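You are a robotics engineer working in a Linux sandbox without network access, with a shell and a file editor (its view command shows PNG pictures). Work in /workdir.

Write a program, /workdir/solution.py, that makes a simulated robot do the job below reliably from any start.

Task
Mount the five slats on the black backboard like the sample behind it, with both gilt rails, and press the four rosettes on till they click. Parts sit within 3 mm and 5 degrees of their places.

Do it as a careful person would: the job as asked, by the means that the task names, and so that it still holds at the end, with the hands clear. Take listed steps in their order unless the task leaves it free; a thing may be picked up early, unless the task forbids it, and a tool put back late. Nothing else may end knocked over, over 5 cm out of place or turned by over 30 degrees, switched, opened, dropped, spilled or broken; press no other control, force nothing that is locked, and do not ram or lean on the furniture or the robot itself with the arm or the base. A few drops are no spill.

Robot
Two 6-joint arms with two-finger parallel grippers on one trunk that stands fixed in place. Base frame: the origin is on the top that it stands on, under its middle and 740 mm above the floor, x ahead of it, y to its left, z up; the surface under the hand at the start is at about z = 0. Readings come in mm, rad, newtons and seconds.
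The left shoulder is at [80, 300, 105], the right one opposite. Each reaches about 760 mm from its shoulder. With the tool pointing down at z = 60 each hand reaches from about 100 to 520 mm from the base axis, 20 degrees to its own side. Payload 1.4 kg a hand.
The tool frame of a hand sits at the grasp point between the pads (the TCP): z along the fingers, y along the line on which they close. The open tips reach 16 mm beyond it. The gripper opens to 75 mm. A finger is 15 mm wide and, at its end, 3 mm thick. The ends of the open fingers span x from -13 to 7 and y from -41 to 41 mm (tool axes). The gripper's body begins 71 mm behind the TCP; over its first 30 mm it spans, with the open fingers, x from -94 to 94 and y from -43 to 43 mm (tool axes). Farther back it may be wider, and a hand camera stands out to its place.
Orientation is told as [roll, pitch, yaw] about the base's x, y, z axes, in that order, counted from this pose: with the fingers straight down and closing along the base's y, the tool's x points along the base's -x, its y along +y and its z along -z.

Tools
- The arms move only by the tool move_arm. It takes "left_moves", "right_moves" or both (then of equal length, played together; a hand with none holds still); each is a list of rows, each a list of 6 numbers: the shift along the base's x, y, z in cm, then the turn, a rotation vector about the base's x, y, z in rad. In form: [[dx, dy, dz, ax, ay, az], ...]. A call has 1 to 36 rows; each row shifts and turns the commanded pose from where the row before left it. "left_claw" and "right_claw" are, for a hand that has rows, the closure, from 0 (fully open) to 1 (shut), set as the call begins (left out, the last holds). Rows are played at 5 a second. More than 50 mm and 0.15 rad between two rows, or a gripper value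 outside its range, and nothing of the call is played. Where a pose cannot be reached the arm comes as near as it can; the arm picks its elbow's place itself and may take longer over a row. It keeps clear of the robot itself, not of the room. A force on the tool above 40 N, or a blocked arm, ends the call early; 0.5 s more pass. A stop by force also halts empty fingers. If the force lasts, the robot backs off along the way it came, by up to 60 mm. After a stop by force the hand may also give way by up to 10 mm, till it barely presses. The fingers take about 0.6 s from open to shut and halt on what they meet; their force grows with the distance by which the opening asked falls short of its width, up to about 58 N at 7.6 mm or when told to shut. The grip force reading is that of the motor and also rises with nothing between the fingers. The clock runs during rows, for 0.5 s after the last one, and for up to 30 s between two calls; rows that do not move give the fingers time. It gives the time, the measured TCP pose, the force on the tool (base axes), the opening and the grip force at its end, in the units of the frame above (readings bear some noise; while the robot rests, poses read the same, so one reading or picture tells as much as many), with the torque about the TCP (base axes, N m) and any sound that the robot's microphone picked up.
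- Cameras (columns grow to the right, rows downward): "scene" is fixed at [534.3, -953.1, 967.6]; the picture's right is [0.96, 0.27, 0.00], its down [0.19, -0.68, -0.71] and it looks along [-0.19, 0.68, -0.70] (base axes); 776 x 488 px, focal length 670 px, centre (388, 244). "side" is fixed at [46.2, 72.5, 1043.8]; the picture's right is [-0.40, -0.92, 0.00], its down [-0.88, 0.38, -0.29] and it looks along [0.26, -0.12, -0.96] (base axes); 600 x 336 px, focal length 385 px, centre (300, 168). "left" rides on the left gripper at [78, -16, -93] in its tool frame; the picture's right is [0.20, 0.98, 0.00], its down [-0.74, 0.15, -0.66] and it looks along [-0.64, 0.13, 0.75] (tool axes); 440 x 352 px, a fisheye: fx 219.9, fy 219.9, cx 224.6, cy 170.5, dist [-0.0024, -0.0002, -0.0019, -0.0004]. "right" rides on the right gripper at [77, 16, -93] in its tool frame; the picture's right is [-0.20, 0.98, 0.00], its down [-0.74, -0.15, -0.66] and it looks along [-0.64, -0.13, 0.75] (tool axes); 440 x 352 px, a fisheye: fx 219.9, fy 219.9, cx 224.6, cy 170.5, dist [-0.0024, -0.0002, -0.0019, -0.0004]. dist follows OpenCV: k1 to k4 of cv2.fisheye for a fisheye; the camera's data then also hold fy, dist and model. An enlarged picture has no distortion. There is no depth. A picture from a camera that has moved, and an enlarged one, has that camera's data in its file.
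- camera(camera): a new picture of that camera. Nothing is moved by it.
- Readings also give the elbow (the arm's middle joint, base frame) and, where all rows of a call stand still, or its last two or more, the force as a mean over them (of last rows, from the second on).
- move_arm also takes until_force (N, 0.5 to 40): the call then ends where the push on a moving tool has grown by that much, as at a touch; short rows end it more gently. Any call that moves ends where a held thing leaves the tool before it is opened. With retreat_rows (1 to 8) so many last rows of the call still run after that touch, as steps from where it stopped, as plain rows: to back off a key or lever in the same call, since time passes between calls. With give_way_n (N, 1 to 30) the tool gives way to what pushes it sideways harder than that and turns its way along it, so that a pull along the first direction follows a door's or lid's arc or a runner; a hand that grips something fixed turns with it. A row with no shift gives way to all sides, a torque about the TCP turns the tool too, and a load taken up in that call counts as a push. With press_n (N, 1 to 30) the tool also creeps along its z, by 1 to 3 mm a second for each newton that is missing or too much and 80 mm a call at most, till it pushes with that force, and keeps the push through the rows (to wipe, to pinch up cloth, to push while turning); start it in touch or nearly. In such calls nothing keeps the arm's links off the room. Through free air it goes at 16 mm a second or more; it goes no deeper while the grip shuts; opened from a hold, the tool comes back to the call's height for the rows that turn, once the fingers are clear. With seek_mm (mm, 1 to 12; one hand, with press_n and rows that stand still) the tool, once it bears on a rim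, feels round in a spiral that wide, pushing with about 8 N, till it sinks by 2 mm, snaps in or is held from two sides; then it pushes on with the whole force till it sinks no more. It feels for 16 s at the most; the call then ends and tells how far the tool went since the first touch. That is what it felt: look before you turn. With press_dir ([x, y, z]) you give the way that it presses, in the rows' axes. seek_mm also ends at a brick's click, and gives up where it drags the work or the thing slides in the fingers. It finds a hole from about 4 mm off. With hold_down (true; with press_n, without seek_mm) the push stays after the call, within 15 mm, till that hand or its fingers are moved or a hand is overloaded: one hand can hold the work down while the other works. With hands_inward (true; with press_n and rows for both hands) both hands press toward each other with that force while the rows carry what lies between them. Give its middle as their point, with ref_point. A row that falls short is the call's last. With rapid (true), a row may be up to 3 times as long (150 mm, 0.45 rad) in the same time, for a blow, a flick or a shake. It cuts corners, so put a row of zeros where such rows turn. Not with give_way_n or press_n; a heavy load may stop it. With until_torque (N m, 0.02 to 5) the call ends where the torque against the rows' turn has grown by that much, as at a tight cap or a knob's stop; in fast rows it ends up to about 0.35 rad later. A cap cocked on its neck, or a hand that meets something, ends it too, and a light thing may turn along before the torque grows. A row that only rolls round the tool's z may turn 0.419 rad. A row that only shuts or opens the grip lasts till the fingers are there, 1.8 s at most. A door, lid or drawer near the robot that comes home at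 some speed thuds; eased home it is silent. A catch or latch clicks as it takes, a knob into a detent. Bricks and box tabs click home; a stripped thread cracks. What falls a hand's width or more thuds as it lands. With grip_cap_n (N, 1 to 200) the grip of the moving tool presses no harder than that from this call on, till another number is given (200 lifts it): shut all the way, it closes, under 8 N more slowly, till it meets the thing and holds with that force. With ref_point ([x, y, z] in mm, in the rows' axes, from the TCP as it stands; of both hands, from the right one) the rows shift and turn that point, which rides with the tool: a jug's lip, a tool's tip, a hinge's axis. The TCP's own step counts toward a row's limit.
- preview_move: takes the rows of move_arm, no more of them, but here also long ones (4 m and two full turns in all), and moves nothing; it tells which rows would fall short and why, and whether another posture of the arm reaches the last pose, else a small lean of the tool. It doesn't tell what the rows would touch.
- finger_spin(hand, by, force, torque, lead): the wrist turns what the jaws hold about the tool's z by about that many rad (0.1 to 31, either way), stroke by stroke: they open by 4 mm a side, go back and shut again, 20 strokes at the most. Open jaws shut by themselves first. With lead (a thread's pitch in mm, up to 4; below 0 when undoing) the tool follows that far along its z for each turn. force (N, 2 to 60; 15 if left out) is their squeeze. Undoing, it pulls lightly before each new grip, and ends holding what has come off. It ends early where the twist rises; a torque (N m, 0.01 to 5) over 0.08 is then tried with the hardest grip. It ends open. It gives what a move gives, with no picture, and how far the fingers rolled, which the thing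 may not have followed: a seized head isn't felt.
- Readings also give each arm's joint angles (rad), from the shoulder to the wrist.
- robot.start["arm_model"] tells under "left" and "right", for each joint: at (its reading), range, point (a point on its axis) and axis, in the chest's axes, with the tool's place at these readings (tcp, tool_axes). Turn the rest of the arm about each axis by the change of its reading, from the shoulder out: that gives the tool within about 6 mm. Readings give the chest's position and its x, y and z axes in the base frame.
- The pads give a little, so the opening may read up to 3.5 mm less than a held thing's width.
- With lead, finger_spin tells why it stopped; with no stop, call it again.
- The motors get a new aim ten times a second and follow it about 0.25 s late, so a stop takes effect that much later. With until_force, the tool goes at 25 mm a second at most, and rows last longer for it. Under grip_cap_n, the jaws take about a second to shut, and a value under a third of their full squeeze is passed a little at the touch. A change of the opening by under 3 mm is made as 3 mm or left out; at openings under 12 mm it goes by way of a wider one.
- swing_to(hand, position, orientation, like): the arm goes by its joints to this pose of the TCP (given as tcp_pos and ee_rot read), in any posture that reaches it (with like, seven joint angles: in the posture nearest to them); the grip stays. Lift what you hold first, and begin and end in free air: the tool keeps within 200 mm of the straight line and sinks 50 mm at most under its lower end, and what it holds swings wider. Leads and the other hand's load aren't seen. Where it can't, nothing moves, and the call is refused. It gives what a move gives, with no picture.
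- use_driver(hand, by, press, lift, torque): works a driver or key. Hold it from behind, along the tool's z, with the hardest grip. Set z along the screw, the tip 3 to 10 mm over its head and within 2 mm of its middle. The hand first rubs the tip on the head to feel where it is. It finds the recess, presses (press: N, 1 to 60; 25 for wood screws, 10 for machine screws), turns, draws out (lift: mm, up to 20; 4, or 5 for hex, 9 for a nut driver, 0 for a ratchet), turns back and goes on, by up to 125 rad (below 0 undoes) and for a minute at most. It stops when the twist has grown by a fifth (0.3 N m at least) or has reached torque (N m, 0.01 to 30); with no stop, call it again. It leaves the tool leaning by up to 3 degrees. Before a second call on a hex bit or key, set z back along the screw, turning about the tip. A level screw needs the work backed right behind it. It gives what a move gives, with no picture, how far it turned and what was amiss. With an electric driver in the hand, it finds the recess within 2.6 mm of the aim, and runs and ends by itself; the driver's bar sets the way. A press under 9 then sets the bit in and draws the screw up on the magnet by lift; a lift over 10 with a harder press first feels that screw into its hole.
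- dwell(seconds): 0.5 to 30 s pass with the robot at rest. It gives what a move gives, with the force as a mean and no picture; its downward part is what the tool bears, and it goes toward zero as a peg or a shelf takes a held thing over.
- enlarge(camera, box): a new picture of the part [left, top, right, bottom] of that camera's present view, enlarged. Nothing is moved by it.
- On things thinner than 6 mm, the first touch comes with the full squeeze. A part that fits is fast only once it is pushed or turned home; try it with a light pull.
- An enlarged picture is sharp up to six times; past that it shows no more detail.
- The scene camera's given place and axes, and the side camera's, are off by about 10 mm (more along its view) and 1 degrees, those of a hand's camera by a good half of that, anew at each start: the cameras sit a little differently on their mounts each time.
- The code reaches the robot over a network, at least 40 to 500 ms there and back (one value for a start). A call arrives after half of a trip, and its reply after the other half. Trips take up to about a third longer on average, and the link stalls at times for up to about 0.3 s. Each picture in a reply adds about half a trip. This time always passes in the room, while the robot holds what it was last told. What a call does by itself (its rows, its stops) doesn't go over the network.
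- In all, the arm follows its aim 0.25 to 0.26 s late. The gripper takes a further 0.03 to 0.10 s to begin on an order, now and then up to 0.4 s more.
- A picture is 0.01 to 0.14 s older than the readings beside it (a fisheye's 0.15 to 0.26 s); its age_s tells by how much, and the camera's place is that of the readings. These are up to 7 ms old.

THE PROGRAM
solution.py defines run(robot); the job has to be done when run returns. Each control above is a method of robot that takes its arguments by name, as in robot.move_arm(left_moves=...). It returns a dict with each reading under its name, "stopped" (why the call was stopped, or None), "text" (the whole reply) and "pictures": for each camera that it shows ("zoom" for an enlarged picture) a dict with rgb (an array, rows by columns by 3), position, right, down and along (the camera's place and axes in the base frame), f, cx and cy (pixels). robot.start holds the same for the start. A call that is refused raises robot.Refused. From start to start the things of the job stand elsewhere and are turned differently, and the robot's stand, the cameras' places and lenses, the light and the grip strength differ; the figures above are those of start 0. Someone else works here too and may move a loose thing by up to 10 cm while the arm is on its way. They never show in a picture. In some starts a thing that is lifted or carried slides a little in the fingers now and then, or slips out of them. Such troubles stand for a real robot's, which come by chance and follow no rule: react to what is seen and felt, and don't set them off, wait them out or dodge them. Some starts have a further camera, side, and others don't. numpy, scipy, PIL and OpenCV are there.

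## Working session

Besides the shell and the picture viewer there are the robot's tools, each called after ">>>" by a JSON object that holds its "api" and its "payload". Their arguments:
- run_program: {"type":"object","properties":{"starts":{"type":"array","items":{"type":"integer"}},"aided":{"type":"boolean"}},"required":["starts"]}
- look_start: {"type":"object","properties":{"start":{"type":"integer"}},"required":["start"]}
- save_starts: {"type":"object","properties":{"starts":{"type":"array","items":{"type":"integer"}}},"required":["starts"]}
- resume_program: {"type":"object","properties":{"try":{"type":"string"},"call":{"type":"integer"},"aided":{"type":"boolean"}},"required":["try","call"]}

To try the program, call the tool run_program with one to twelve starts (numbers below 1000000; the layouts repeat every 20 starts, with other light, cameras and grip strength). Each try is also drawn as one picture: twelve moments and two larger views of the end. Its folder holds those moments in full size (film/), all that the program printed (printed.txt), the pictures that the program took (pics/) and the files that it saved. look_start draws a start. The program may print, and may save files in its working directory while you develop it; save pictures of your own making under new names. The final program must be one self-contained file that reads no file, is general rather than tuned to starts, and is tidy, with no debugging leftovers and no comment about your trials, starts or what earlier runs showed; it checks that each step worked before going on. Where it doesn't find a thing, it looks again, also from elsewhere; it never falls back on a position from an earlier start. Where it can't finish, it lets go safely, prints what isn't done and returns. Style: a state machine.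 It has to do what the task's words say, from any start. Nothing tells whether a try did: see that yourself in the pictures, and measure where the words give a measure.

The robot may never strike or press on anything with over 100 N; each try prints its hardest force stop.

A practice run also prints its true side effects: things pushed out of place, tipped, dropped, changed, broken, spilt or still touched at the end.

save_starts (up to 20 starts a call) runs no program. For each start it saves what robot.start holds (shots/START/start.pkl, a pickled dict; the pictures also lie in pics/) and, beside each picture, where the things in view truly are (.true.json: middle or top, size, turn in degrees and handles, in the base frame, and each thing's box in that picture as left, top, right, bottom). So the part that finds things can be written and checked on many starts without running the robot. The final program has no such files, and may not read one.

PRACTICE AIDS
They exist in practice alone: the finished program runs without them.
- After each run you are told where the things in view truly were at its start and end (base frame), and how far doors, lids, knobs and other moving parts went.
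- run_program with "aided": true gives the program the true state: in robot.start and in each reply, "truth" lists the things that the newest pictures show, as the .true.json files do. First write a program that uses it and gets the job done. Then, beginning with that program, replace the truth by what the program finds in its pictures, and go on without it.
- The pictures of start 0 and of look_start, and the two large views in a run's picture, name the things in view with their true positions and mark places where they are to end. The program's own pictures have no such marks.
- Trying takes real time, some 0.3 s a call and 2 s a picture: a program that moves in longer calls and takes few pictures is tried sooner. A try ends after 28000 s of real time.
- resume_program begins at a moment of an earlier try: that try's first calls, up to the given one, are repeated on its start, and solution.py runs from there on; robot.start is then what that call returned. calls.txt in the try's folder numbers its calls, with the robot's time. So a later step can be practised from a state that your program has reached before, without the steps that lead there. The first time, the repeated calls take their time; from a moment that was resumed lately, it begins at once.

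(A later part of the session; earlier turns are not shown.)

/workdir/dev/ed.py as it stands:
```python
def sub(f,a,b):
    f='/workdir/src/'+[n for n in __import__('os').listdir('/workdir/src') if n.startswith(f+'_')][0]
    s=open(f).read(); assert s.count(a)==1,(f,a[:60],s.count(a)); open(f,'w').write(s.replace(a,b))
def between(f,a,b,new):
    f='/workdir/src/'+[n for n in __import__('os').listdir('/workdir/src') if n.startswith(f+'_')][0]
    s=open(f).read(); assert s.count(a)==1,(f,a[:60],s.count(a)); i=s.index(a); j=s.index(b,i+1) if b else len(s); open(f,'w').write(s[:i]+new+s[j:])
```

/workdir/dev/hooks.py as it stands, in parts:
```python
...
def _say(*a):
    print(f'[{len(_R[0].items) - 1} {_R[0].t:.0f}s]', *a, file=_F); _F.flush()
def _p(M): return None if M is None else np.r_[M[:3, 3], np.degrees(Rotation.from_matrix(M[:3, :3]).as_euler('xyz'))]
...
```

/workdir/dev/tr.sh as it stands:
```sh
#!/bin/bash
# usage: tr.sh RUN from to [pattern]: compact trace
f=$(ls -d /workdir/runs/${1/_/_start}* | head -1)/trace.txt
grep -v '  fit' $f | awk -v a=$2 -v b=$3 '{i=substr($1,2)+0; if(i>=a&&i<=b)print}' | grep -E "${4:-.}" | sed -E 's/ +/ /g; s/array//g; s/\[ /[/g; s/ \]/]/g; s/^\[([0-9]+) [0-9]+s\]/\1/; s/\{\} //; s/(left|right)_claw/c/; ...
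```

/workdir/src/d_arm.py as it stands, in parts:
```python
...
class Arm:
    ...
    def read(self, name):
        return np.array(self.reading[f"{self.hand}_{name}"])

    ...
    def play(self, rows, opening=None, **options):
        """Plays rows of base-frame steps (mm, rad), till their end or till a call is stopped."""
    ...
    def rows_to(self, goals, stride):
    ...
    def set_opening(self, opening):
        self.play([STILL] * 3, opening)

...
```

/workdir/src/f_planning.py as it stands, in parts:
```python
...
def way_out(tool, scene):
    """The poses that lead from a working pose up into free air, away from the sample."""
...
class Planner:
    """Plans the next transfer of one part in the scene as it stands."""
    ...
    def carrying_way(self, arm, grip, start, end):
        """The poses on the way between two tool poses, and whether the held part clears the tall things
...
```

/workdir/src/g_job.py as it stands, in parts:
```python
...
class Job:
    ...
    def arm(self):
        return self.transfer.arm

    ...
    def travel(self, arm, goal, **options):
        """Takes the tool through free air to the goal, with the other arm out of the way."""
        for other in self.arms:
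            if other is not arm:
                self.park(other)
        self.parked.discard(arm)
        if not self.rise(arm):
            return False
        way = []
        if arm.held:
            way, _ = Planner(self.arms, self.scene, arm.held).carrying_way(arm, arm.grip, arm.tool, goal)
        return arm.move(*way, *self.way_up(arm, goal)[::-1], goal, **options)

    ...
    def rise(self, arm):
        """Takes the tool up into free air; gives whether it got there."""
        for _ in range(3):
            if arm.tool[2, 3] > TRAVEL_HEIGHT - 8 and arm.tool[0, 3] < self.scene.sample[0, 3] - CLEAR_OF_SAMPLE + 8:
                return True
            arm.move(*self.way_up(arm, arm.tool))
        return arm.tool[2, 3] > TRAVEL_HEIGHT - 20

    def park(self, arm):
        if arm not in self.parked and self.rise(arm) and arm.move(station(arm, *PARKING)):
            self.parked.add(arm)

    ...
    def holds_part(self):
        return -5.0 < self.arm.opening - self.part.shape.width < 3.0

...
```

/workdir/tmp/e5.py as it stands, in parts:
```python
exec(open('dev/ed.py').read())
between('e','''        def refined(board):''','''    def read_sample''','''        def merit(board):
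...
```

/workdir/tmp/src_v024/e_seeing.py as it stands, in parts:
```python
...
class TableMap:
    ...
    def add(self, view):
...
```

>>> {"api": "run_program", "payload": {"starts": [614,625,646,709,751,772,793,815]}}

```text
start 614: the program ran to its end; ended at 1083 s after 406 calls; force stops 0; side effects: none; picture: runs/025_start614/film.png
truly, at the start (base frame, mm): small red slat middle [305.0, -318.0, 6.0], turned -90.0 degrees; small blue slat middle [322.0, 202.0, 6.0], turned -87.0 degrees; small purple slat middle [324.0, -230.0, 6.0], turned -86.0 degrees; small green slat middle [261.0, 370.0, 6.0], turned -83.0 degrees; small orange slat middle [362.0, 297.0, 6.0], turned -92.0 degrees; gilt rail middle [498.0, 223.0, 6.0], turned -93.0 degrees; gilt rail middle [480.0, -189.0, 6.0], turned -90.0 degrees; red rosette middle [600.0, 237.0, 9.0], turned -144.0 degrees; red rosette middle [640.0, 186.0, 9.0], turned 102.0 degrees; red rosette middle [586.0, -228.0, 9.0], turned -129.0 degrees; red rosette middle [542.0, -280.0, 9.0], turned 60.0 degrees; medium butterfly key middle [369.0, -427.0, 11.0], turned -86.0 degrees; brass thumb nut middle [464.0, -428.0, 8.0], turned 90.0 degrees; large butterfly key middle [264.0, -427.0, 11.0], turned -95.0 degrees; brass thumb nut middle [464.0, -491.0, 8.0], turned 90.0 degrees; pale batten middle [314.0, -493.0, 9.0], turned -89.0 degrees
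truly, at the end (base frame, mm): small red slat middle [317.0, 96.0, 26.0], turned -90.0 degrees; small blue slat middle [323.0, 42.0, 26.0], turned -90.0 degrees; small purple slat middle [327.0, -12.0, 26.0], turned -90.0 degrees; small green slat middle [322.0, -66.0, 26.0], turned -90.0 degrees; small orange slat middle [317.0, -120.0, 26.0], turned -90.0 degrees; gilt rail middle [344.0, -12.0, 38.0], turned -90.0 degrees; gilt rail middle [249.0, -12.0, 38.0], turned -90.0 degrees; red rosette middle [344.0, 136.0, 53.0], turned -131.0 degrees; red rosette middle [344.0, -160.0, 53.0], turned 108.0 degrees; red rosette middle [249.0, -160.0, 53.0], turned 81.0 degrees; red rosette middle [249.0, 136.0, 53.0], turned 120.0 degrees; large butterfly key middle [264.0, -427.0, 11.0], turned -95.0 degrees; medium butterfly key middle [369.0, -427.0, 11.0], turned -86.0 degrees; pale batten middle [314.0, -493.0, 9.0], turned -89.0 degrees; brass thumb nut middle [464.0, -428.0, 8.0], turned 90.0 degrees; brass thumb nut middle [464.0, -491.0, 8.0], turned 90.0 degrees

start 625: the program ran to its end; ended at 1119 s after 454 calls; force stops 0; side effects: none; picture: runs/025_start625/film.png
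truly, at the start (base frame, mm): small red slat middle [260.0, -332.0, 6.0], turned -101.0 degrees; small blue slat middle [316.0, 217.0, 6.0], turned -91.0 degrees; small purple slat middle [340.0, -231.0, 6.0], turned -93.0 degrees; small green slat middle [311.0, 373.0, 6.0], turned -86.0 degrees; small orange slat middle [342.0, 295.0, 6.0], turned -93.0 degrees; gilt rail middle [494.0, 176.0, 6.0], turned -90.0 degrees; gilt rail middle [486.0, -223.0, 6.0], turned -96.0 degrees; red rosette middle [622.0, 206.0, 9.0], turned 112.0 degrees; red rosette middle [557.0, 274.0, 9.0], turned 112.0 degrees; red rosette middle [559.0, -223.0, 9.0], turned 119.0 degrees; red rosette middle [632.0, -232.0, 9.0], turned 161.0 degrees; medium butterfly key middle [369.0, -427.0, 11.0], turned -86.0 degrees; brass thumb nut middle [464.0, -428.0, 8.0], turned 90.0 degrees; large butterfly key middle [264.0, -427.0, 11.0], turned -95.0 degrees; brass thumb nut middle [464.0, -491.0, 8.0], turned 90.0 degrees; pale batten middle [314.0, -493.0, 9.0], turned -89.0 degrees
truly, at the end (base frame, mm): small red slat middle [317.0, 96.0, 26.0], turned -90.0 degrees; small blue slat middle [324.0, 42.0, 26.0], turned -90.0 degrees; small purple slat middle [327.0, -12.0, 26.0], turned -90.0 degrees; small green slat middle [323.0, -67.0, 26.0], turned -90.0 degrees; small orange slat middle [316.0, -120.0, 26.0], turned -90.0 degrees; gilt rail middle [345.0, -13.0, 38.0], turned -90.0 degrees; gilt rail middle [249.0, -12.0, 38.0], turned -90.0 degrees; red rosette middle [249.0, 136.0, 53.0], turned 108.0 degrees; red rosette middle [344.0, 136.0, 53.0], turned 107.0 degrees; red rosette middle [249.0, -160.0, 53.0], turned 120.0 degrees; red rosette middle [344.0, -160.0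, 53.0], turned 70.0 degrees; large butterfly key middle [264.0, -427.0, 11.0], turned -95.0 degrees; medium butterfly key middle [369.0, -427.0, 11.0], turned -86.0 degrees; pale batten middle [314.0, -493.0, 9.0], turned -89.0 degrees; brass thumb nut middle [464.0, -428.0, 8.0], turned 90.0 degrees; brass thumb nut middle [464.0, -491.0, 8.0], turned 90.0 degrees

start 646: the program ran to its end; ended at 920 s after 385 calls; force stops 0; side effects: none; picture: runs/025_start646/film.png
truly, at the start (base frame, mm): small red slat middle [283.0, -384.0, 6.0], turned -90.0 degrees; small blue slat middle [290.0, 159.0, 6.0], turned -92.0 degrees; small purple slat middle [270.0, -286.0, 6.0], turned -86.0 degrees; small green slat middle [310.0, 317.0, 6.0], turned -89.0 degrees; small orange slat middle [320.0, 246.0, 6.0], turned -90.0 degrees; gilt rail middle [475.0, 158.0, 6.0], turned -88.0 degrees; gilt rail middle [486.0, -230.0, 6.0], turned -88.0 degrees; red rosette middle [553.0, 195.0, 9.0], turned 36.0 degrees; red rosette middle [552.0, 258.0, 9.0], turned -27.0 degrees; red rosette middle [576.0, -274.0, 9.0], turned 80.0 degrees; red rosette middle [441.0, -293.0, 9.0], turned 111.0 degrees; medium butterfly key middle [369.0, -477.0, 11.0], turned -86.0 degrees; brass thumb nut middle [464.0, -478.0, 8.0], turned 90.0 degrees; large butterfly key middle [264.0, -477.0, 11.0], turned -95.0 degrees; black backboard middle [329.0, -62.0, 29.0], turned -90.0 degrees; brass thumb nut middle [464.0, -541.0, 8.0], turned 90.0 degrees
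truly, at the end (base frame, mm): small red slat middle [317.0, 46.0, 26.0], turned -90.0 degrees; small blue slat middle [323.0, -8.0, 26.0], turned -90.0 degrees; small purple slat middle [327.0, -62.0, 26.0], turned -90.0 degrees; small green slat middle [323.0, -116.0, 26.0], turned -90.0 degrees; small orange slat middle [318.0, -171.0, 26.0], turned -90.0 degrees; gilt rail middle [249.0, -63.0, 38.0], turned -90.0 degrees; gilt rail middle [344.0, -63.0, 38.0], turned -90.0 degrees; red rosette middle [249.0, 86.0, 53.0], turned 37.0 degrees; red rosette middle [344.0, 86.0, 53.0], turned -27.0 degrees; red rosette middle [249.0, -210.0, 53.0], turned 78.0 degrees; red rosette middle [344.0, -210.0, 53.0], turned 111.0 degrees; large butterfly key middle [264.0, -477.0, 11.0], turned -95.0 degrees; medium butterfly key middle [369.0, -477.0, 11.0], turned -86.0 degrees; pale batten middle [314.0, -543.0, 9.0], turned -89.0 degrees; brass thumb nut middle [464.0, -478.0, 8.0], turned 90.0 degrees; brass thumb nut middle [464.0, -541.0, 8.0], turned 90.0 degrees

start 709: the program ran to its end; ended at 1204 s after 434 calls; force stops 0; side effects: none; picture: runs/025_start709/film.png
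truly, at the start (base frame, mm): small red slat middle [244.0, -192.0, 6.0], turned -84.0 degrees; small blue slat middle [262.0, 306.0, 6.0], turned -95.0 degrees; small purple slat middle [364.0, -121.0, 6.0], turned -93.0 degrees; small green slat middle [288.0, 474.0, 6.0], turned -93.0 degrees; small orange slat middle [352.0, 386.0, 6.0], turned -90.0 degrees; gilt rail middle [505.0, 292.0, 6.0], turned -88.0 degrees; gilt rail middle [495.0, -83.0, 6.0], turned -90.0 degrees; red rosette middle [618.0, 306.0, 9.0], turned -172.0 degrees; red rosette middle [551.0, 390.0, 9.0], turned 88.0 degrees; red rosette middle [621.0, -134.0, 9.0], turned 83.0 degrees; red rosette middle [589.0, -231.0, 9.0], turned 89.0 degrees; medium butterfly key middle [369.0, -327.0, 11.0], turned -86.0 degrees; brass thumb nut middle [464.0, -328.0, 8.0], turned 90.0 degrees; brass thumb nut middle [464.0, -391.0, 8.0], turned 90.0 degrees; pale batten middle [314.0, -393.0, 9.0], turned -89.0 degrees; large butterfly key middle [264.0, -327.0, 11.0], turned -95.0 degrees
truly, at the end (base frame, mm): small red slat middle [317.0, 196.0, 26.0], turned -90.0 degrees; small blue slat middle [323.0, 142.0, 26.0], turned -90.0 degrees; small purple slat middle [326.0, 88.0, 26.0], turned -90.0 degrees; small green slat middle [323.0, 34.0, 26.0], turned -90.0 degrees; small orange slat middle [317.0, -20.0, 26.0], turned -90.0 degrees; gilt rail middle [250.0, 88.0, 38.0], turned -90.0 degrees; gilt rail middle [344.0, 88.0, 38.0], turned -90.0 degrees; red rosette middle [344.0, 236.0, 53.0], turned -172.0 degrees; red rosette middle [344.0, -60.0, 53.0], turned 28.0 degrees; red rosette middle [249.0, 236.0, 53.0], turned -138.0 degrees; red rosette middle [249.0, -60.0, 53.0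], turned 134.0 degrees; large butterfly key middle [264.0, -327.0, 11.0], turned -95.0 degrees; medium butterfly key middle [369.0, -327.0, 11.0], turned -86.0 degrees; pale batten middle [314.0, -393.0, 9.0], turned -89.0 degrees; brass thumb nut middle [464.0, -328.0, 8.0], turned 90.0 degrees; brass thumb nut middle [464.0, -391.0, 8.0], turned 90.0 degrees

start 751: the program ran to its end; ended at 1003 s after 421 calls; force stops 0; side effects: none; picture: runs/025_start751/film.png
truly, at the start (base frame, mm): small red slat middle [375.0, -314.0, 6.0], turned -77.0 degrees; small blue slat middle [349.0, 224.0, 6.0], turned -94.0 degrees; small purple slat middle [368.0, -231.0, 6.0], turned -92.0 degrees; small green slat middle [309.0, 369.0, 6.0], turned 102.0 degrees; small orange slat middle [312.0, 288.0, 6.0], turned -92.0 degrees; gilt rail middle [481.0, 165.0, 6.0], turned -87.0 degrees; gilt rail middle [512.0, -233.0, 6.0], turned -89.0 degrees; red rosette middle [532.0, 190.0, 9.0], turned 122.0 degrees; red rosette middle [559.0, 311.0, 9.0], turned 87.0 degrees; red rosette middle [594.0, -256.0, 9.0], turned 92.0 degrees; red rosette middle [659.0, -255.0, 9.0], turned 63.0 degrees; medium butterfly key middle [369.0, -427.0, 11.0], turned -86.0 degrees; brass thumb nut middle [464.0, -428.0, 8.0], turned 90.0 degrees; large butterfly key middle [264.0, -427.0, 11.0], turned -95.0 degrees; brass thumb nut middle [464.0, -491.0, 8.0], turned 90.0 degrees; pale batten middle [314.0, -493.0, 9.0], turned -89.0 degrees
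truly, at the end (base frame, mm): small red slat middle [316.0, 96.0, 26.0], turned -90.0 degrees; small blue slat middle [322.0, 42.0, 26.0], turned -89.0 degrees; small purple slat middle [327.0, -12.0, 26.0], turned -90.0 degrees; small green slat middle [323.0, -66.0, 26.0], turned -90.0 degrees; small orange slat middle [316.0, -120.0, 26.0], turned -90.0 degrees; gilt rail middle [249.0, -13.0, 38.0], turned -90.0 degrees; gilt rail middle [344.0, -12.0, 38.0], turned -90.0 degrees; red rosette middle [249.0, 136.0, 53.0], turned 78.0 degrees; red rosette middle [344.0, 136.0, 53.0], turned 87.0 degrees; red rosette middle [249.0, -160.0, 53.0], turned 17.0 degrees; red rosette middle [344.0, -160.0, 53.0], turned 112.0 degrees; large butterfly key middle [264.0, -427.0, 11.0], turned -95.0 degrees; medium butterfly key middle [369.0, -427.0, 11.0], turned -86.0 degrees; pale batten middle [314.0, -493.0, 9.0], turned -89.0 degrees; brass thumb nut middle [464.0, -428.0, 8.0], turned 90.0 degrees; brass thumb nut middle [464.0, -491.0, 8.0], turned 90.0 degrees

start 772: the program ran to its end; ended at 1145 s after 413 calls; force stops 0; side effects: none; picture: runs/025_start772/film.png
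truly, at the start (base frame, mm): small red slat middle [236.0, -227.0, 6.0], turned -80.0 degrees; small blue slat middle [267.0, 304.0, 6.0], turned -85.0 degrees; small purple slat middle [284.0, -138.0, 6.0], turned -95.0 degrees; small green slat middle [308.0, 465.0, 6.0], turned -82.0 degrees; small orange slat middle [378.0, 383.0, 6.0], turned -83.0 degrees; gilt rail middle [497.0, 266.0, 6.0], turned -90.0 degrees; gilt rail middle [491.0, -69.0, 6.0], turned -83.0 degrees; red rosette middle [564.0, 290.0, 9.0], turned 65.0 degrees; red rosette middle [449.0, 293.0, 9.0], turned 86.0 degrees; red rosette middle [588.0, -158.0, 9.0], turned 73.0 degrees; red rosette middle [562.0, -212.0, 9.0], turned 90.0 degrees; medium butterfly key middle [369.0, -327.0, 11.0], turned -86.0 degrees; brass thumb nut middle [464.0, -328.0, 8.0], turned 90.0 degrees; brass thumb nut middle [464.0, -391.0, 8.0], turned 90.0 degrees; pale batten middle [314.0, -393.0, 9.0], turned -89.0 degrees; large butterfly key middle [264.0, -327.0, 11.0], turned -95.0 degrees
truly, at the end (base frame, mm): small red slat middle [317.0, 196.0, 26.0], turned -90.0 degrees; small blue slat middle [323.0, 142.0, 26.0], turned -90.0 degrees; small purple slat middle [327.0, 88.0, 26.0], turned -90.0 degrees; small green slat middle [322.0, 34.0, 26.0], turned -90.0 degrees; small orange slat middle [317.0, -20.0, 26.0], turned -90.0 degrees; gilt rail middle [250.0, 89.0, 38.0], turned -90.0 degrees; gilt rail middle [344.0, 89.0, 38.0], turned -90.0 degrees; red rosette middle [249.0, 236.0, 53.0], turned 64.0 degrees; red rosette middle [344.0, 236.0, 53.0], turned -4.0 degrees; red rosette middle [249.0, -60.0, 53.0], turned 58.0 degrees; red rosette middle [344.0, -60.0, 53.0], turned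 90.0 degrees; large butterfly key middle [264.0, -327.0, 11.0], turned -95.0 degrees; medium butterfly key middle [369.0, -327.0, 11.0], turned -86.0 degrees; pale batten middle [314.0, -393.0, 9.0], turned -89.0 degrees; brass thumb nut middle [464.0, -328.0, 8.0], turned 90.0 degrees; brass thumb nut middle [464.0, -391.0, 8.0], turned 90.0 degrees

start 793: the program ran to its end; ended at 1213 s after 412 calls; force stops 0; side effects: none; picture: runs/025_start793/film.png
truly, at the start (base frame, mm): small red slat middle [212.0, -209.0, 6.0], turned -89.0 degrees; small blue slat middle [344.0, 298.0, 6.0], turned -89.0 degrees; small purple slat middle [324.0, -137.0, 6.0], turned -92.0 degrees; small green slat middle [321.0, 449.0, 6.0], turned -91.0 degrees; small orange slat middle [242.0, 377.0, 6.0], turned -87.0 degrees; gilt rail middle [513.0, 290.0, 6.0], turned -90.0 degrees; gilt rail middle [498.0, -134.0, 6.0], turned -93.0 degrees; red rosette middle [631.0, 294.0, 9.0], turned 83.0 degrees; red rosette middle [447.0, 383.0, 9.0], turned 88.0 degrees; red rosette middle [591.0, -140.0, 9.0], turned 66.0 degrees; red rosette middle [565.0, -219.0, 9.0], turned 91.0 degrees; medium butterfly key middle [369.0, -327.0, 11.0], turned -86.0 degrees; brass thumb nut middle [464.0, -328.0, 8.0], turned 90.0 degrees; brass thumb nut middle [464.0, -391.0, 8.0], turned 90.0 degrees; pale batten middle [314.0, -393.0, 9.0], turned -89.0 degrees; large butterfly key middle [264.0, -327.0, 11.0], turned -95.0 degrees
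truly, at the end (base frame, mm): small red slat middle [318.0, 196.0, 26.0], turned -90.0 degrees; small blue slat middle [324.0, 142.0, 26.0], turned -90.0 degrees; small purple slat middle [327.0, 89.0, 26.0], turned -90.0 degrees; small green slat middle [323.0, 34.0, 26.0], turned -90.0 degrees; small orange slat middle [317.0, -20.0, 26.0], turned -90.0 degrees; gilt rail middle [344.0, 89.0, 38.0], turned -90.0 degrees; gilt rail middle [250.0, 88.0, 38.0], turned -90.0 degrees; red rosette middle [249.0, 236.0, 53.0], turned 98.0 degrees; red rosette middle [344.0, 236.0, 53.0], turned 87.0 degrees; red rosette middle [249.0, -60.0, 53.0], turned 67.0 degrees; red rosette middle [344.0, -60.0, 53.0], turned 92.0 degrees; large butterfly key middle [264.0, -327.0, 11.0], turned -95.0 degrees; medium butterfly key middle [369.0, -327.0, 11.0], turned -86.0 degrees; pale batten middle [314.0, -393.0, 9.0], turned -89.0 degrees; brass thumb nut middle [464.0, -328.0, 8.0], turned 90.0 degrees; brass thumb nut middle [464.0, -391.0, 8.0], turned 90.0 degrees

start 815: the program ran to its end; ended at 1264 s after 422 calls; force stops 0; side effects: none; picture: runs/025_start815/film.png
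truly, at the start (base frame, mm): small red slat middle [246.0, -234.0, 6.0], turned -83.0 degrees; small blue slat middle [294.0, 303.0, 6.0], turned -96.0 degrees; small purple slat middle [325.0, -143.0, 6.0], turned 98.0 degrees; small green slat middle [320.0, 459.0, 6.0], turned 91.0 degrees; small orange slat middle [264.0, 387.0, 6.0], turned -100.0 degrees; gilt rail middle [479.0, 249.0, 6.0], turned -92.0 degrees; gilt rail middle [506.0, -97.0, 6.0], turned -89.0 degrees; red rosette middle [568.0, 314.0, 9.0], turned 103.0 degrees; red rosette middle [582.0, 390.0, 9.0], turned 76.0 degrees; red rosette middle [566.0, -105.0, 9.0], turned 73.0 degrees; red rosette middle [570.0, -203.0, 9.0], turned 117.0 degrees; medium butterfly key middle [369.0, -327.0, 11.0], turned -86.0 degrees; brass thumb nut middle [464.0, -328.0, 8.0], turned 90.0 degrees; brass thumb nut middle [464.0, -391.0, 8.0], turned 90.0 degrees; pale batten middle [314.0, -393.0, 9.0], turned -89.0 degrees; large butterfly key middle [264.0, -327.0, 11.0], turned -95.0 degrees
truly, at the end (base frame, mm): small red slat middle [316.0, 196.0, 26.0], turned -90.0 degrees; small blue slat middle [323.0, 142.0, 26.0], turned -90.0 degrees; small purple slat middle [327.0, 88.0, 26.0], turned -90.0 degrees; small green slat middle [323.0, 34.0, 26.0], turned -91.0 degrees; small orange slat middle [317.0, -20.0, 26.0], turned -90.0 degrees; gilt rail middle [250.0, 88.0, 38.0], turned -90.0 degrees; gilt rail middle [344.0, 88.0, 38.0], turned -90.0 degrees; red rosette middle [249.0, -60.0, 53.0], turned 28.0 degrees; red rosette middle [344.0, -60.0, 53.0], turned 16.0 degrees; red rosette middle [249.0, 236.0, 53.0], turned 87.0 degrees; red rosette middle [344.0, 236.0, 53.0], turned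 116.0 degrees; large butterfly key middle [264.0, -327.0, 11.0], turned -95.0 degrees; medium butterfly key middle [369.0, -327.0, 11.0], turned -86.0 degrees; pale batten middle [314.0, -393.0, 9.0], turned -89.0 degrees; brass thumb nut middle [464.0, -328.0, 8.0], turned 90.0 degrees; brass thumb nut middle [464.0, -391.0, 8.0], turned 90.0 degrees
```

```bash
cd /workdir; cp -r src tmp/src_v025; for s in 614 625 646 709 751 772 793 815; do echo "== $s $(cat runs/025_start$s/printed.txt | head -3)"; dev/sum.sh 025_$s | grep -vE '^[0-9]+ [a-z]+ [LR]\([^:]*: Ap G C Al\.{1,4} Lo\.? Re!?$' | grep -vE 'Ap G C Al\.{1,4} Lo<click>[^ ]* Re!$' | cut -c1-260; done
```

```text
== 614 
 SURVEY [red, blue, purple, green, orange] [243.82 0.09 0. 0. 0. -0.27] f86 f89 f81 f80 f80 f93 f93 f100 f96 f93 f74
158 INSPECT.....
225 INSPECT..
228 rosette R(235,-270 y0 l20)->(-48,148 y60) c2.0: Ap G C Al.... Lo<snap> Re!
255 rosette R(273,-225 y30 l37)->(110,-235 y-0)~ c3.7: Ap G C Al.r. Lo Rer
278 rosette R(109,-236 y75 l0)->(-48,-148 y-45) c0.6: Ap G C Al... Lo. C Al.. Lo<snap> Re!
315 rosette L(303,252 y-15 l20)->(48,148 y-0) c5.5: Ap G C Al... Lo<snap> Re!
342 rosette L(337,211 y-45 l48)->(110,-235 y-15)~ c15.9: Ap G C Alr.r. Lo Rer
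367 rosette R(104,-238 y30 l10)->(48,-148 y0) c1.0: Ap G C Al.... Lo<snap> Re!
397 INSPECT.?..?.
405 FINISH end 1083s
== 625 
 SURVEY [red, blue, purple, green, orange] [244.14 -2.05 0. 0. 0. 0.3 ] f87 f90 f84 f80 f81 f99 f88 f100 f99 f76 f75
154 purple R(23,-217 y-6 l-0)->(0,0 y0) c3.4: Ap G C Al.... Lo. C Al.. Lo. Re!
183 INSPECT.....
263 INSPECT..?.
271 rosette R(255,-218 y60 l30)->(170,-260 y0)~ c3.1: Ap G C Alr.r.r. Lo Rer
295 rosette R(169,-259 y-60 l0)->(-48,-148 y0) c0.1: Ap G C Al.... Lo<snap> Re!
323 rosette L(256,288 y0 l20)->(48,148 y0) c2.1: Ap G C Al... Lo. C Al... Lo<snap> Re!
361 rosette L(320,230 y-60 l44)->(110,235 y-15)~ c4.4: Ap? SEARCH f71
366 rosette L(268,239 y0 l20)->(-48,148 y0) c2.1: Ap G C Al... Lo<snap> Re!
393 rosette R(316,-227 y0 l37)->(170,-260 y0)~ c4.1: Ap G C Alr.r.r. Lo Rer
420 rosette R(173,-261 y75 l-0)->(48,-148 y-15) c0.1: Ap G C Al... Lo<snap> Re!
445 INSPECT?...?.
453 FINISH end 1119s
== 646 
 SURVEY [red, blue, purple, green, orange] [243.46 -0.66 0. 0. 0. 0.05] f85 f90 f83 f81 f81 f90 f90 f100 f100 f99 f99
93 orange R(9,26 y0 l20)->(0,-108 y0) c2.2: Ap G C{ stopped in row 7 (right hand): the held thing left the tool; the commanded pose is now th} SEARCH f75
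173 INSPECT.....
244 INSPECT..
248 rosette R(142,-233 y0 l-0)->(48,-148 y0) c0.0: Ap G C Al... Lo<snap> Re!
271 rosette L(250,322 y0 l20)->(48,148 y0) c2.1: Ap G C Al... Lo<snap> Re!
316 rosette R(111,-235 y-60 l0)->(-48,-148 y0) c0.0: Ap G C Al.. Lo<snap> Re!
338 rosette L(250,260 y0 l20)->(-48,148 y0) c2.1: Ap G C Al.... Lo. C Al.. Lo<snap> Re!
377 INSPECT.??..?.
384 FINISH end 920s
== 709 
 SURVEY [red, blue, purple, green, orange] [243.93 -0.52 0. 0. 0. 0.03]{ w 74.9 F None right hand out of reach, approached as far as the arm can: row 6 (row 6: jo} f86 f88 f86 f73 f80 f85 f80 f100 f98 f91 f81
148 purple R(43,-210 y0 l20)->(0,0 y0) c6.4: Ap? SEARCH f58 f60 f80
158 purple R(10,-228 y0 l20)->(0,0 y0) c7.9: Ap G C{ stopped in row 8 (right hand): the held thing left the tool; the commanded pose is now th} SEARCH f40 f76
185 INSPECT.....
224 gilt R(197,-255 y90 l20)->(48,0 y90) c2.6: Ap G C Al.. Lor. Re!
254 INSPECT..
258 rosette L(247,300 y0 l20)->(48,-148 y-60) c2.0: Ap G C Al.. Lo<snap> Re!
279 rosette R(282,-319 y0 l30)->(110,-235 y15)~ c3.0: Ap G C Al.. Lo Rer
302 rosette R(108,-232 y-45 l-0)->(-48,-148 y-15) c0.1: Ap G C Al.. Lo<snap> Re!
323 rosette L(310,225 y-45 l44)->(170,260 y-0)~ c4.4: Ap G C Alr.r. Lo Rer
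344 rosette L(170,261 y45 l-0)->(48,148 y0) c0.0: Ap G C Al.... Lo<snap> Re!
403 rosette L(197,1 y-105 l10)->(-48,148 y0) c2.0: Ap G C Al.. Lo<snap> Re!
426 INSPECT.?..?.
433 FINISH end 1204s
== 751 
 SURVEY [red, blue, purple, green, orange] [242.56 0.69 0. 0. 0. -0.15] f86 f89 f83 f81 f82 f92 f81 f100 f99 f96 f77
173 INSPECT.....
251 INSPECT..
255 rosette L(256,325 y0 l20)->(48,148 y0) c2.0: Ap G C Al... Lo<snap> Re!
278 rosette L(237,209 y90 l-20)->(-48,148 y45) c3.1: Ap G C Al.. Lo<snap> Re!
301 rosette R(293,-245 y0 l30)->(170,-260 y0)~ c3.0: Ap G C Alr.r. Lo Rer
325 rosette R(171,-260 y75 l0)->(-48,-148 y-0) c0.1: Ap G C Al.... Lo<snap> Re!
353 rosette R(350,-245 y0 l44)->(170,-260 y0)~ c4.4: Ap G C Alr.r. Lo Rer
373 rosette R(170,-260 y-60 l0)->(48,-148 y-15) c0.1: Ap G C Al.... Lo. C Al.. Lo<snap> Re!
412 INSPECT?.?..?.
420 FINISH end 1003s
== 772 
 SURVEY [red, blue, purple, green, orange] [243.48 -1.5 0. 0. 0. -0.02] f84 f89 f84 f80 f85 f95 f76 f99 f99 f96 f96
58 red R(-73,-319 y12 l-0)->(0,-81 y0)~ c0.7: Ap? SEARCH f48 f86
179 INSPECT.....
183 gilt L(203,258 y-90 l-0)->(-48,0 y-90) c1.2: Ap G C Al...... Lo. Re!
227 gilt R(200,-216 y96 l10)->(48,0 y90) c1.8: Ap
270 INSPECT..
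274 rosette R(256,-304 y0 l20)->(48,-148 y0) c2.1: Ap G C Al.... Lo<snap> Re!
303 rosette L(156,207 y90 l-0)->(48,148 y-0) c0.0: Ap G C Al.. Lo<snap> Re!
325 rosette R(281,-253 y15 l20)->(-48,-148 y0) c6.7: Ap G C Al.... Lo<snap> Re!
352 rosette L(265,209 y-75 l44)->(110,235 y-0)~ c5.7: Ap G C Al.r. Lo Re
377 rosette L(113,235 y75 l-0)->(-48,148 y0) c0.0: Ap G C Al.... Lo<snap> Re!
405 INSPECT.??..?.
412 FINISH end 1145s
== 793 
 SURVEY [red, blue, purple, green, orange] [242.9 0.12 0. 0. 0. -0.09] f84 f90 f84 f79 f82 f99 f82 f100 f99 f84 f57
167 INSPECT.....
247 INSPECT..
250 rosette L(152,294 y0 l-0)->(48,148 y0) c0.0: Ap G C Al... Lo<snap> Re!
272 rosette R(262,-310 y0 l20)->(48,-148 y0) c2.1: Ap G C Al.. Lo. C Al... Lo<snap> Re!
329 rosette R(109,-236 y30 l0)->(-48,-148 y0) c0.1: Ap G C Al.. Lo<snap> Re!
352 rosette L(313,218 y-45 l44)->(110,235 y-0)~ c6.4: Ap
357 rosette L(330,213 y-75 l44)->(170,260 y-0)~ c11.8: Ap G C Alr.r. Lo Rer
379 rosette L(174,260 y75 l-0)->(-48,148 y0) c0.0: Ap G C Al... Lo<snap> Re!
404 INSPECT?.?..?.
411 FINISH end 1213s
== 815 
 SURVEY [red, blue, purple, green, orange] [242.54 0.16 0. 0. 0. -0.03] f84 f87 f85 f79 f81 f87 f83 f99 f98 f98 f94
202 INSPECT.....
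263 INSPECT..
267 rosette L(263,225 y15 l20)->(-48,-148 y-60) c2.0: Ap G C Al.. Lo<snap> Re!
288 rosette L(278,299 y15 l20)->(48,-148 y-45) c4.9: Ap G C Al.. Lo<snap> Re!
331 rosette L(188,-3 y15 l20)->(48,148 y0) c2.0: Ap G C Al.. Lo<snap> Re!
353 rosette R(267,-206 y90 l44)->(195,0 y105)~ c7.2: Ap G C Al...... Lo Re
386 rosette L(189,1 y-0 l20)->(-48,148 y-0) c2.0: Ap G C Al... Lo<snap> Re!
414 INSPECT?...?.
421 FINISH end 1264s
```

```bash
cd /workdir && W=200 dev/tr.sh 025_646 93 125 'mv|measure|find|plan|^\[[0-9]+ [0-9]+s\] [A-Z]' | cut -c1-210 | head -50; W=200 dev/tr.sh 025_709 160 178 'mv|measure|find|plan|^\[[0-9]+ [0-9]+s\] [A-Z]' | cut -c1-210 | head -30
```

```text
93 measure orange slat [1.2 26.2 20.1 -0.0 0.1 0.0] d [1.2 -0.7 0.1 -0.0 0.1 0.0] sup [98]
93 CHOOSE orange slat
93 plan orange slat ('right', 'pick', ([8.5, 26.3 , 37.5]), ([0.0, 19.9 , -0.0]), 'to', ([0., -108., 20., 0., 0., 0.]), ([0., 20., 0.]), True, 2.2)
93 APPROACH orange slat
94 mv l 6 [305.3, -37.3, 90.4] w 48.1 F [-0.3, 0.9, -1.9] 
95 mv l 20 [297.7, 344.6, 107.7] w 48.1 F [-1.3, -0.7, -0.4] 
96 mv r 36 {'c': 0.3} [300.7, -34.5, 71.3] w 51.1 F None 
97 mv r 7 {'c': 0.3} [301.2, -35.1, 71.2] w 51.1 F [0.2, 0.7, 0.3] 
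98 measure orange slat [1.0 26.7 20.1 0.0 0.0 0.1] d [-0.2 0.4 0.0 0.0 -0.0 0.1] sup [96]
98 GRASP orange slat
99 mv r 25 [309.3, -31.3, 41.7] w 51.1 F [-0.3, -0.4, -0.1] 
100 measure orange slat [0.6 25.8 19.8 0.1 -0.0 -0.0] d [-0.4 -0.8 -0.2 0.1 -0.1 -0.1] sup [95]
101 mv r 3 {'c': 1.0} [309.5, -31.0, 41.8] w 39.1 F [-0.0, -0.5, 0.0] 
101 CARRY orange slat
102 mv r 7 [309.0, -32.4, 88.0] w 0.0 F [0.9, 1.0, -0.8] stopped in row 7 (right hand): the held thing left the tool; the commanded pose is now the measured one stopped in row 7 (right hand): the held
103 mv r 30 [308.9, -168.8, 89.9] w 0.0 F [-0.6, -0.1, -0.2] 
103 SEARCH orange slat
104 find orange slat [-3. 24. 20. 0. 0. 0.] likeness=75
104 CHOOSE orange slat
104 plan orange slat ('right', 'pick', ([4.3 , 24. , 37.4]), ([0., 20., 0.]), 'to', ([0., -108., 20., 0., 0., 0.]), ([0., 20., 0.]), True, 2.2)
104 APPROACH orange slat
105 mv r 29 {'c': 0.3} [298.0, -35.5, 71.2] w 50.8 F [0.0, 0.3, -0.0] 
106 measure orange slat [-0.2 27.4 19.9 0.0 -0.0 1.1] d [2.7 3.4 -0.0 0.0 -0.0 1.1] sup [96]
106 GRASP orange slat
107 mv r 26 [306.5, -31.5, 40.6] w 50.8 F [0.3, -0.3, 0.3] 
108 measure orange slat [-0.9 27.6 20.1 0.1 -0.1 1.0] d [-0.6 0.1 0.1 0.1 -0.1 -0.0] sup [97]
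109 mv r 3 {'c': 1.0} [306.5, -31.4, 40.6] w 39.1 F [0.2, -0.0, 0.8] 
109 CARRY orange slat
110 mv r 7 [305.6, -33.7, 84.7] w 39.1 F [-0.0, -0.0, -2.0] 
111 mv r 30 [309.0, -167.8, 92.4] w 39.1 F [-0.4, -0.6, -0.7] 
111 ALIGN orange slat
112 measure orange slat [0.1 -106.1 72.6 2.1 -0.1 -0.2] d [0.1 0.2 -0.2 1.6 -0.0 -0.0] sup [92]
113 mv r 23 [307.6, -168.2, 53.1] w 39.1 F [0.2, 0.3, -0.4] 
114 measure orange slat [-1.0 -107.8 34.0 -0.6 -0.0 -0.0] d [-0.1 0. 0.2 -0.3 0.0 0.0] sup [95]
115 mv r 20 [308.8, -169.6, 54.9] w 39.1 F [0.2, 0.3, -0.4] 
116 measure orange slat [0.2 -109.1 36.0 -0.5 -0.0 -0.0] d [-0.0 -0.0 0.0 -0.2 -0.0 0.0] sup [94]
116 LOWER orange slat
117 mv r 27 [308.5, -169.1, 39.2] w 39.1 F [-1.2, -0.6, 0.5] 
118 measure orange slat [0.1 -108.4 20.2 0.8 0.2 -0.3] d [-0.1 0.0 0.0 0.6 0.3 -0.1] sup [91]
118 RELEASE orange slat
119 mv r 3 {'c': 0.3} [308.6, -169.8, 39.3] w 48.1 F [-0.9, -0.3, 1.6] 
120 mv r 7 [303.0, -168.1, 61.8] w 48.1 F [1.2, 0.0, -0.8] 
121 measure orange slat [0.6 -108.4 19.5 0.0 -0.0 -0.2] d [0.6 -0.4 -0.5 0.0 -0.0 -0.2] sup [99]
121 CHOOSE orange slat
121 plan blue slat ('left', 'pick', ([-22. , 225. , 18.5]), ([0., -0., 0.]), 'to', ([0., 54., 20., 0., 0., 0.]), ([0., -0., 0.]), True, 3.6)
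121 APPROACH blue slat
122 mv r 6 [302.8, -168.9, 88.9] w 48.1 F [-0.6, -0.3, -2.1] 
123 mv r 17 [297.5, -474.7, 108.3] w 48.1 F [-1.6, 2.0, -1.5] 
124 mv l 32 {'c': 0.3} [275.9, 160.0, 47.3] w 50.9 F [0.4, -0.2, -0.2] 
125 measure blue slat [-33.0 223.1 -0.6 -0.0 0.0 -2.4] d [-0.0 -1.8 -0.6 -0.0 0.0 -2.4] sup [95]
160 measure purple slat [-10.4 -228.7 -2.2 -0.0 -0.0 -2.9] d [4.5 -0.7 -2.2 -0.0 -0.0 -2.9] sup [93]
160 GRASP purple slat
161 mv r 26 [318.2, -148.3, 15.5] w 51.2 F [-1.1, -0.4, 0.4] 
162 measure purple slat [-10.4 -227.9 -2.0 0.0 -0.3 -3.1] d [-0.0 0.8 0.1 0.0 -0.2 -0.1] sup [87]
163 mv r 3 {'c': 1.0} [318.1, -147.9, 15.5] w 38.9 F [0.2, -0.1, 1.0] 
163 CARRY purple slat
164 mv r 8 [310.2, -148.5, 81.4] w 0.0 F [0.3, -0.1, -2.1] stopped in row 8 (right hand): the held thing left the tool; the commanded pose is now the measured one stopped in row 8 (right hand): the he
165 mv r 34 [330.2, 80.1, 89.8] w 0.0 F [-0.6, -1.0, -0.2] 
165 SEARCH purple slat
166 find purple slat [-18. -225. 0. 0. 0. -6.] likeness=40
167 mv r 9 {'c': 0.0} [302.2, 12.2, 107.9] w 74.9 F [1.2, 1.8, 0.2] 
168 find purple slat [-21. -225. 0. 0. 0. -6.] likeness=76
168 CHOOSE purple slat
168 plan purple slat ('left', 'pick', ([4.1, -227.6, 17.4]), ([-6., 20., 0.]), 'to', ([0., 0., 20., 0., 0., 0.]), ([0., 20., 0.]), True, 7.9)
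168 APPROACH purple slat
169 mv r 18 [299.8, -325.9, 107.9] w 74.9 F [-1.2, 1.1, -0.4] 
170 mv l 36 {'c': 0.3} [289.7, -147.1, 55.0] w 51.2 F None 
171 mv l 17 {'c': 0.3} [287.5, -149.9, 55.1] w 51.2 F [-0.6, 1.3, -0.6] 
172 measure purple slat [-18.1 -228.2 -2.0 -0.0 -0.0 -4.0] d [3.2 -2.8 -2.0 -0.0 -0.0 1.9] sup [98]
172 GRASP purple slat
173 mv l 26 [297.8, -155.1, 23.6] w 51.2 F [1.4, -2.4, 2.1] 
174 measure purple slat [-18.1 -228.0 -2.3 -0.1 -0.2 -4.1] d [-0.0 0.1 -0.2 -0.0 -0.1 -0.1] sup [94, 94]
175 mv l 3 {'c': 1.0} [296.9, -155.0, 23.6] w 38.9 F [-1.0, 2.6, 0.2] 
175 CARRY purple slat
176 mv l 8 [289.6, -153.0, 96.2] w 38.9 F [-2.4, 6.2, -2.3] 
177 mv l 34 [318.1, 77.8, 88.6] w 38.9 F [0.7, -1.0, 0.1] 
177 ALIGN purple slat
178 measure purple slat [-1.9 -0.1 65.6 -0.3 0.4 -0.1] d [0.0 -0.4 0.0 -0.8 -0.0 0.] sup [95, 95]
```

```bash
cd /workdir && python - <<'E'
exec(open('dev/ed.py').read())
sub('g','''        if not self.rise(arm):
            return False
        way = []
        if arm.held:
''','''        if not self.rise(arm) or (arm.held and not self.holds_part()):
            return False
        way = []
        if arm.held:
''')
E
cat > dev/drop.py <<'E'
_travel = Job.travel; _dropped = set()
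def _drop_travel(self, arm, goal, **o):
    part = arm.held
    if part and part not in _dropped and _DROP(part):
        _dropped.add(part)
        for other in self.arms:
            if other is not arm: self.park(other)
        self.rise(arm); share = _SHARE(part)
        if share:
            way, _ = Planner(self.arms, self.scene, part).carrying_way(arm, arm.grip, arm.tool, goal)
            c = [arm.tool, *way, way_out(goal, self.scene)[-1]]
            steps = [s for leg in zip(c, c[1:]) for s in arm.between(*leg, 30.0)]
            arm.play(arm.rows_to(steps[:int(share * len(steps)) + 1], 45.0))
        _say('DROP', _p(arm.tool @ arm.grip))
        arm.set_opening(part.shape.width + 20); arm.set_opening(0.0)
        return False
    return _travel(self, arm, goal, **o)
Job.travel = _drop_travel
E
cat dev/build.sh; dev/build.sh "$(cat dev/drop.py)
_DROP=lambda p: not isinstance(p.shape,Slat)
_SHARE=lambda p: 0"
```

```text
#!/bin/bash
# usage: build.sh [final | 'extra python']
cd /workdir
if [ "$1" = final ]; then cat src/[a-g]_*.py > solution.py; else cat src/[a-g]_*.py dev/hooks.py > solution.py; printf '%s\n' "$1" >> solution.py; fi
python -m py_compile solution.py && wc -l solution.py
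1855 solution.py
```

>>> {"api": "run_program", "payload": {"starts": [820,839,856]}}

```text
start 820: the program ran to its end; ended at 1078 s after 487 calls; force stops 0; side effects: none; picture: runs/026_start820/film.png
truly, at the start (base frame, mm): small red slat middle [317.0, -336.0, 6.0], turned -104.0 degrees; small blue slat middle [337.0, 212.0, 6.0], turned -89.0 degrees; small purple slat middle [267.0, -232.0, 6.0], turned -91.0 degrees; small green slat middle [233.0, 364.0, 6.0], turned -82.0 degrees; small orange slat middle [333.0, 279.0, 6.0], turned -88.0 degrees; gilt rail middle [501.0, 207.0, 6.0], turned -90.0 degrees; gilt rail middle [487.0, -235.0, 6.0], turned -89.0 degrees; red rosette middle [458.0, 292.0, 9.0], turned 106.0 degrees; red rosette middle [567.0, 257.0, 9.0], turned 118.0 degrees; red rosette middle [600.0, -219.0, 9.0], turned 73.0 degrees; red rosette middle [537.0, -351.0, 9.0], turned 88.0 degrees; medium butterfly key middle [369.0, -427.0, 11.0], turned -86.0 degrees; brass thumb nut middle [464.0, -428.0, 8.0], turned 90.0 degrees; large butterfly key middle [264.0, -427.0, 11.0], turned -95.0 degrees; brass thumb nut middle [464.0, -491.0, 8.0], turned 90.0 degrees; pale batten middle [314.0, -493.0, 9.0], turned -89.0 degrees
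truly, at the end (base frame, mm): small red slat middle [317.0, 95.0, 26.0], turned -90.0 degrees; small blue slat middle [323.0, 42.0, 26.0], turned -90.0 degrees; small purple slat middle [327.0, -12.0, 26.0], turned -90.0 degrees; small green slat middle [323.0, -66.0, 26.0], turned -90.0 degrees; small orange slat middle [317.0, -120.0, 26.0], turned -90.0 degrees; gilt rail middle [249.0, -13.0, 38.0], turned -90.0 degrees; gilt rail middle [344.0, -13.0, 38.0], turned -90.0 degrees; red rosette middle [344.0, 136.0, 53.0], turned 75.0 degrees; red rosette middle [249.0, 136.0, 53.0], turned -137.0 degrees; red rosette middle [344.0, -160.0, 53.0], turned 89.0 degrees; large butterfly key middle [264.0, -427.0, 11.0], turned -95.0 degrees; medium butterfly key middle [369.0, -427.0, 11.0], turned -86.0 degrees; pale batten middle [314.0, -493.0, 9.0], turned -89.0 degrees; brass thumb nut middle [464.0, -428.0, 8.0], turned 90.0 degrees; brass thumb nut middle [464.0, -491.0, 8.0], turned 90.0 degrees; thick white washer middle [474.0, -553.0, 4.0], turned 90.0 degrees

start 839: the program ran to its end; ended at 1328 s after 599 calls; force stops 0; side effects: none; picture: runs/026_start839/film.png
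truly, at the start (base frame, mm): small red slat middle [376.0, -346.0, 6.0], turned -90.0 degrees; small blue slat middle [310.0, 211.0, 6.0], turned -80.0 degrees; small purple slat middle [254.0, -239.0, 6.0], turned -98.0 degrees; small green slat middle [289.0, 357.0, 6.0], turned -84.0 degrees; small orange slat middle [310.0, 290.0, 6.0], turned -90.0 degrees; gilt rail middle [483.0, 187.0, 6.0], turned -87.0 degrees; gilt rail middle [502.0, -177.0, 6.0], turned -89.0 degrees; red rosette middle [593.0, 201.0, 9.0], turned 104.0 degrees; red rosette middle [434.0, 291.0, 9.0], turned 99.0 degrees; red rosette middle [444.0, -234.0, 9.0], turned 116.0 degrees; red rosette middle [555.0, -304.0, 9.0], turned 129.0 degrees; medium butterfly key middle [369.0, -427.0, 11.0], turned -86.0 degrees; brass thumb nut middle [464.0, -428.0, 8.0], turned 90.0 degrees; large butterfly key middle [264.0, -427.0, 11.0], turned -95.0 degrees; brass thumb nut middle [464.0, -491.0, 8.0], turned 90.0 degrees; pale batten middle [314.0, -493.0, 9.0], turned -89.0 degrees
truly, at the end (base frame, mm): small red slat middle [317.0, 97.0, 26.0], turned -90.0 degrees; small blue slat middle [323.0, 41.0, 26.0], turned -90.0 degrees; small purple slat middle [327.0, -12.0, 26.0], turned -90.0 degrees; small green slat middle [323.0, -66.0, 26.0], turned -90.0 degrees; small orange slat middle [317.0, -120.0, 26.0], turned -90.0 degrees; gilt rail middle [249.0, -12.0, 38.0], turned -90.0 degrees; gilt rail middle [174.0, -102.0, 8.0], turned -90.0 degrees; red rosette middle [593.0, 201.0, 9.0], turned 104.0 degrees; red rosette middle [434.0, 291.0, 9.0], turned 99.0 degrees; red rosette middle [447.0, -234.0, 9.0], turned 115.0 degrees; red rosette middle [555.0, -304.0, 9.0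], turned 129.0 degrees; large butterfly key middle [264.0, -427.0, 11.0], turned -95.0 degrees; medium butterfly key middle [369.0, -427.0, 11.0], turned -86.0 degrees; pale batten middle [314.0, -493.0, 9.0], turned -89.0 degrees; brass thumb nut middle [464.0, -428.0, 8.0], turned 90.0 degrees; brass thumb nut middle [464.0, -491.0, 8.0], turned 90.0 degrees
Not done: a gilt rail is not mounted.
Not done: a rosette is not mounted.
Not done: a rosette is not mounted.
Not done: a rosette is not mounted.
Not done: a rosette is not mounted.

start 856: the program ran to its end; ended at 1609 s after 677 calls; force stops 0; side effects: sp rail0 on the floor; picture: runs/026_start856/film.png
truly, at the start (base frame, mm): small red slat middle [251.0, -301.0, 6.0], turned -78.0 degrees; small blue slat middle [279.0, 259.0, 6.0], turned -93.0 degrees; small purple slat middle [274.0, -184.0, 6.0], turned -86.0 degrees; small green slat middle [243.0, 411.0, 6.0], turned -89.0 degrees; small orange slat middle [210.0, 337.0, 6.0], turned -91.0 degrees; gilt rail middle [442.0, 214.0, 6.0], turned -89.0 degrees; gilt rail middle [433.0, -171.0, 6.0], turned -96.0 degrees; red rosette middle [523.0, 252.0, 9.0], turned 119.0 degrees; red rosette middle [627.0, 261.0, 9.0], turned 119.0 degrees; red rosette middle [532.0, -208.0, 9.0], turned 78.0 degrees; red rosette middle [494.0, -303.0, 9.0], turned 86.0 degrees; brass thumb nut middle [414.0, -378.0, 8.0], turned 90.0 degrees; medium butterfly key middle [319.0, -377.0, 11.0], turned -86.0 degrees; brass thumb nut middle [414.0, -441.0, 8.0], turned 90.0 degrees; pale batten middle [264.0, -443.0, 9.0], turned -89.0 degrees; large butterfly key middle [214.0, -377.0, 11.0], turned -95.0 degrees
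truly, at the end (base frame, mm): 
Not done: a gilt rail is not mounted.
Not done: a rosette is not mounted.
Not done: a rosette is not mounted.
Not done: a rosette is not mounted.
Not done: a rosette is not mounted.
```

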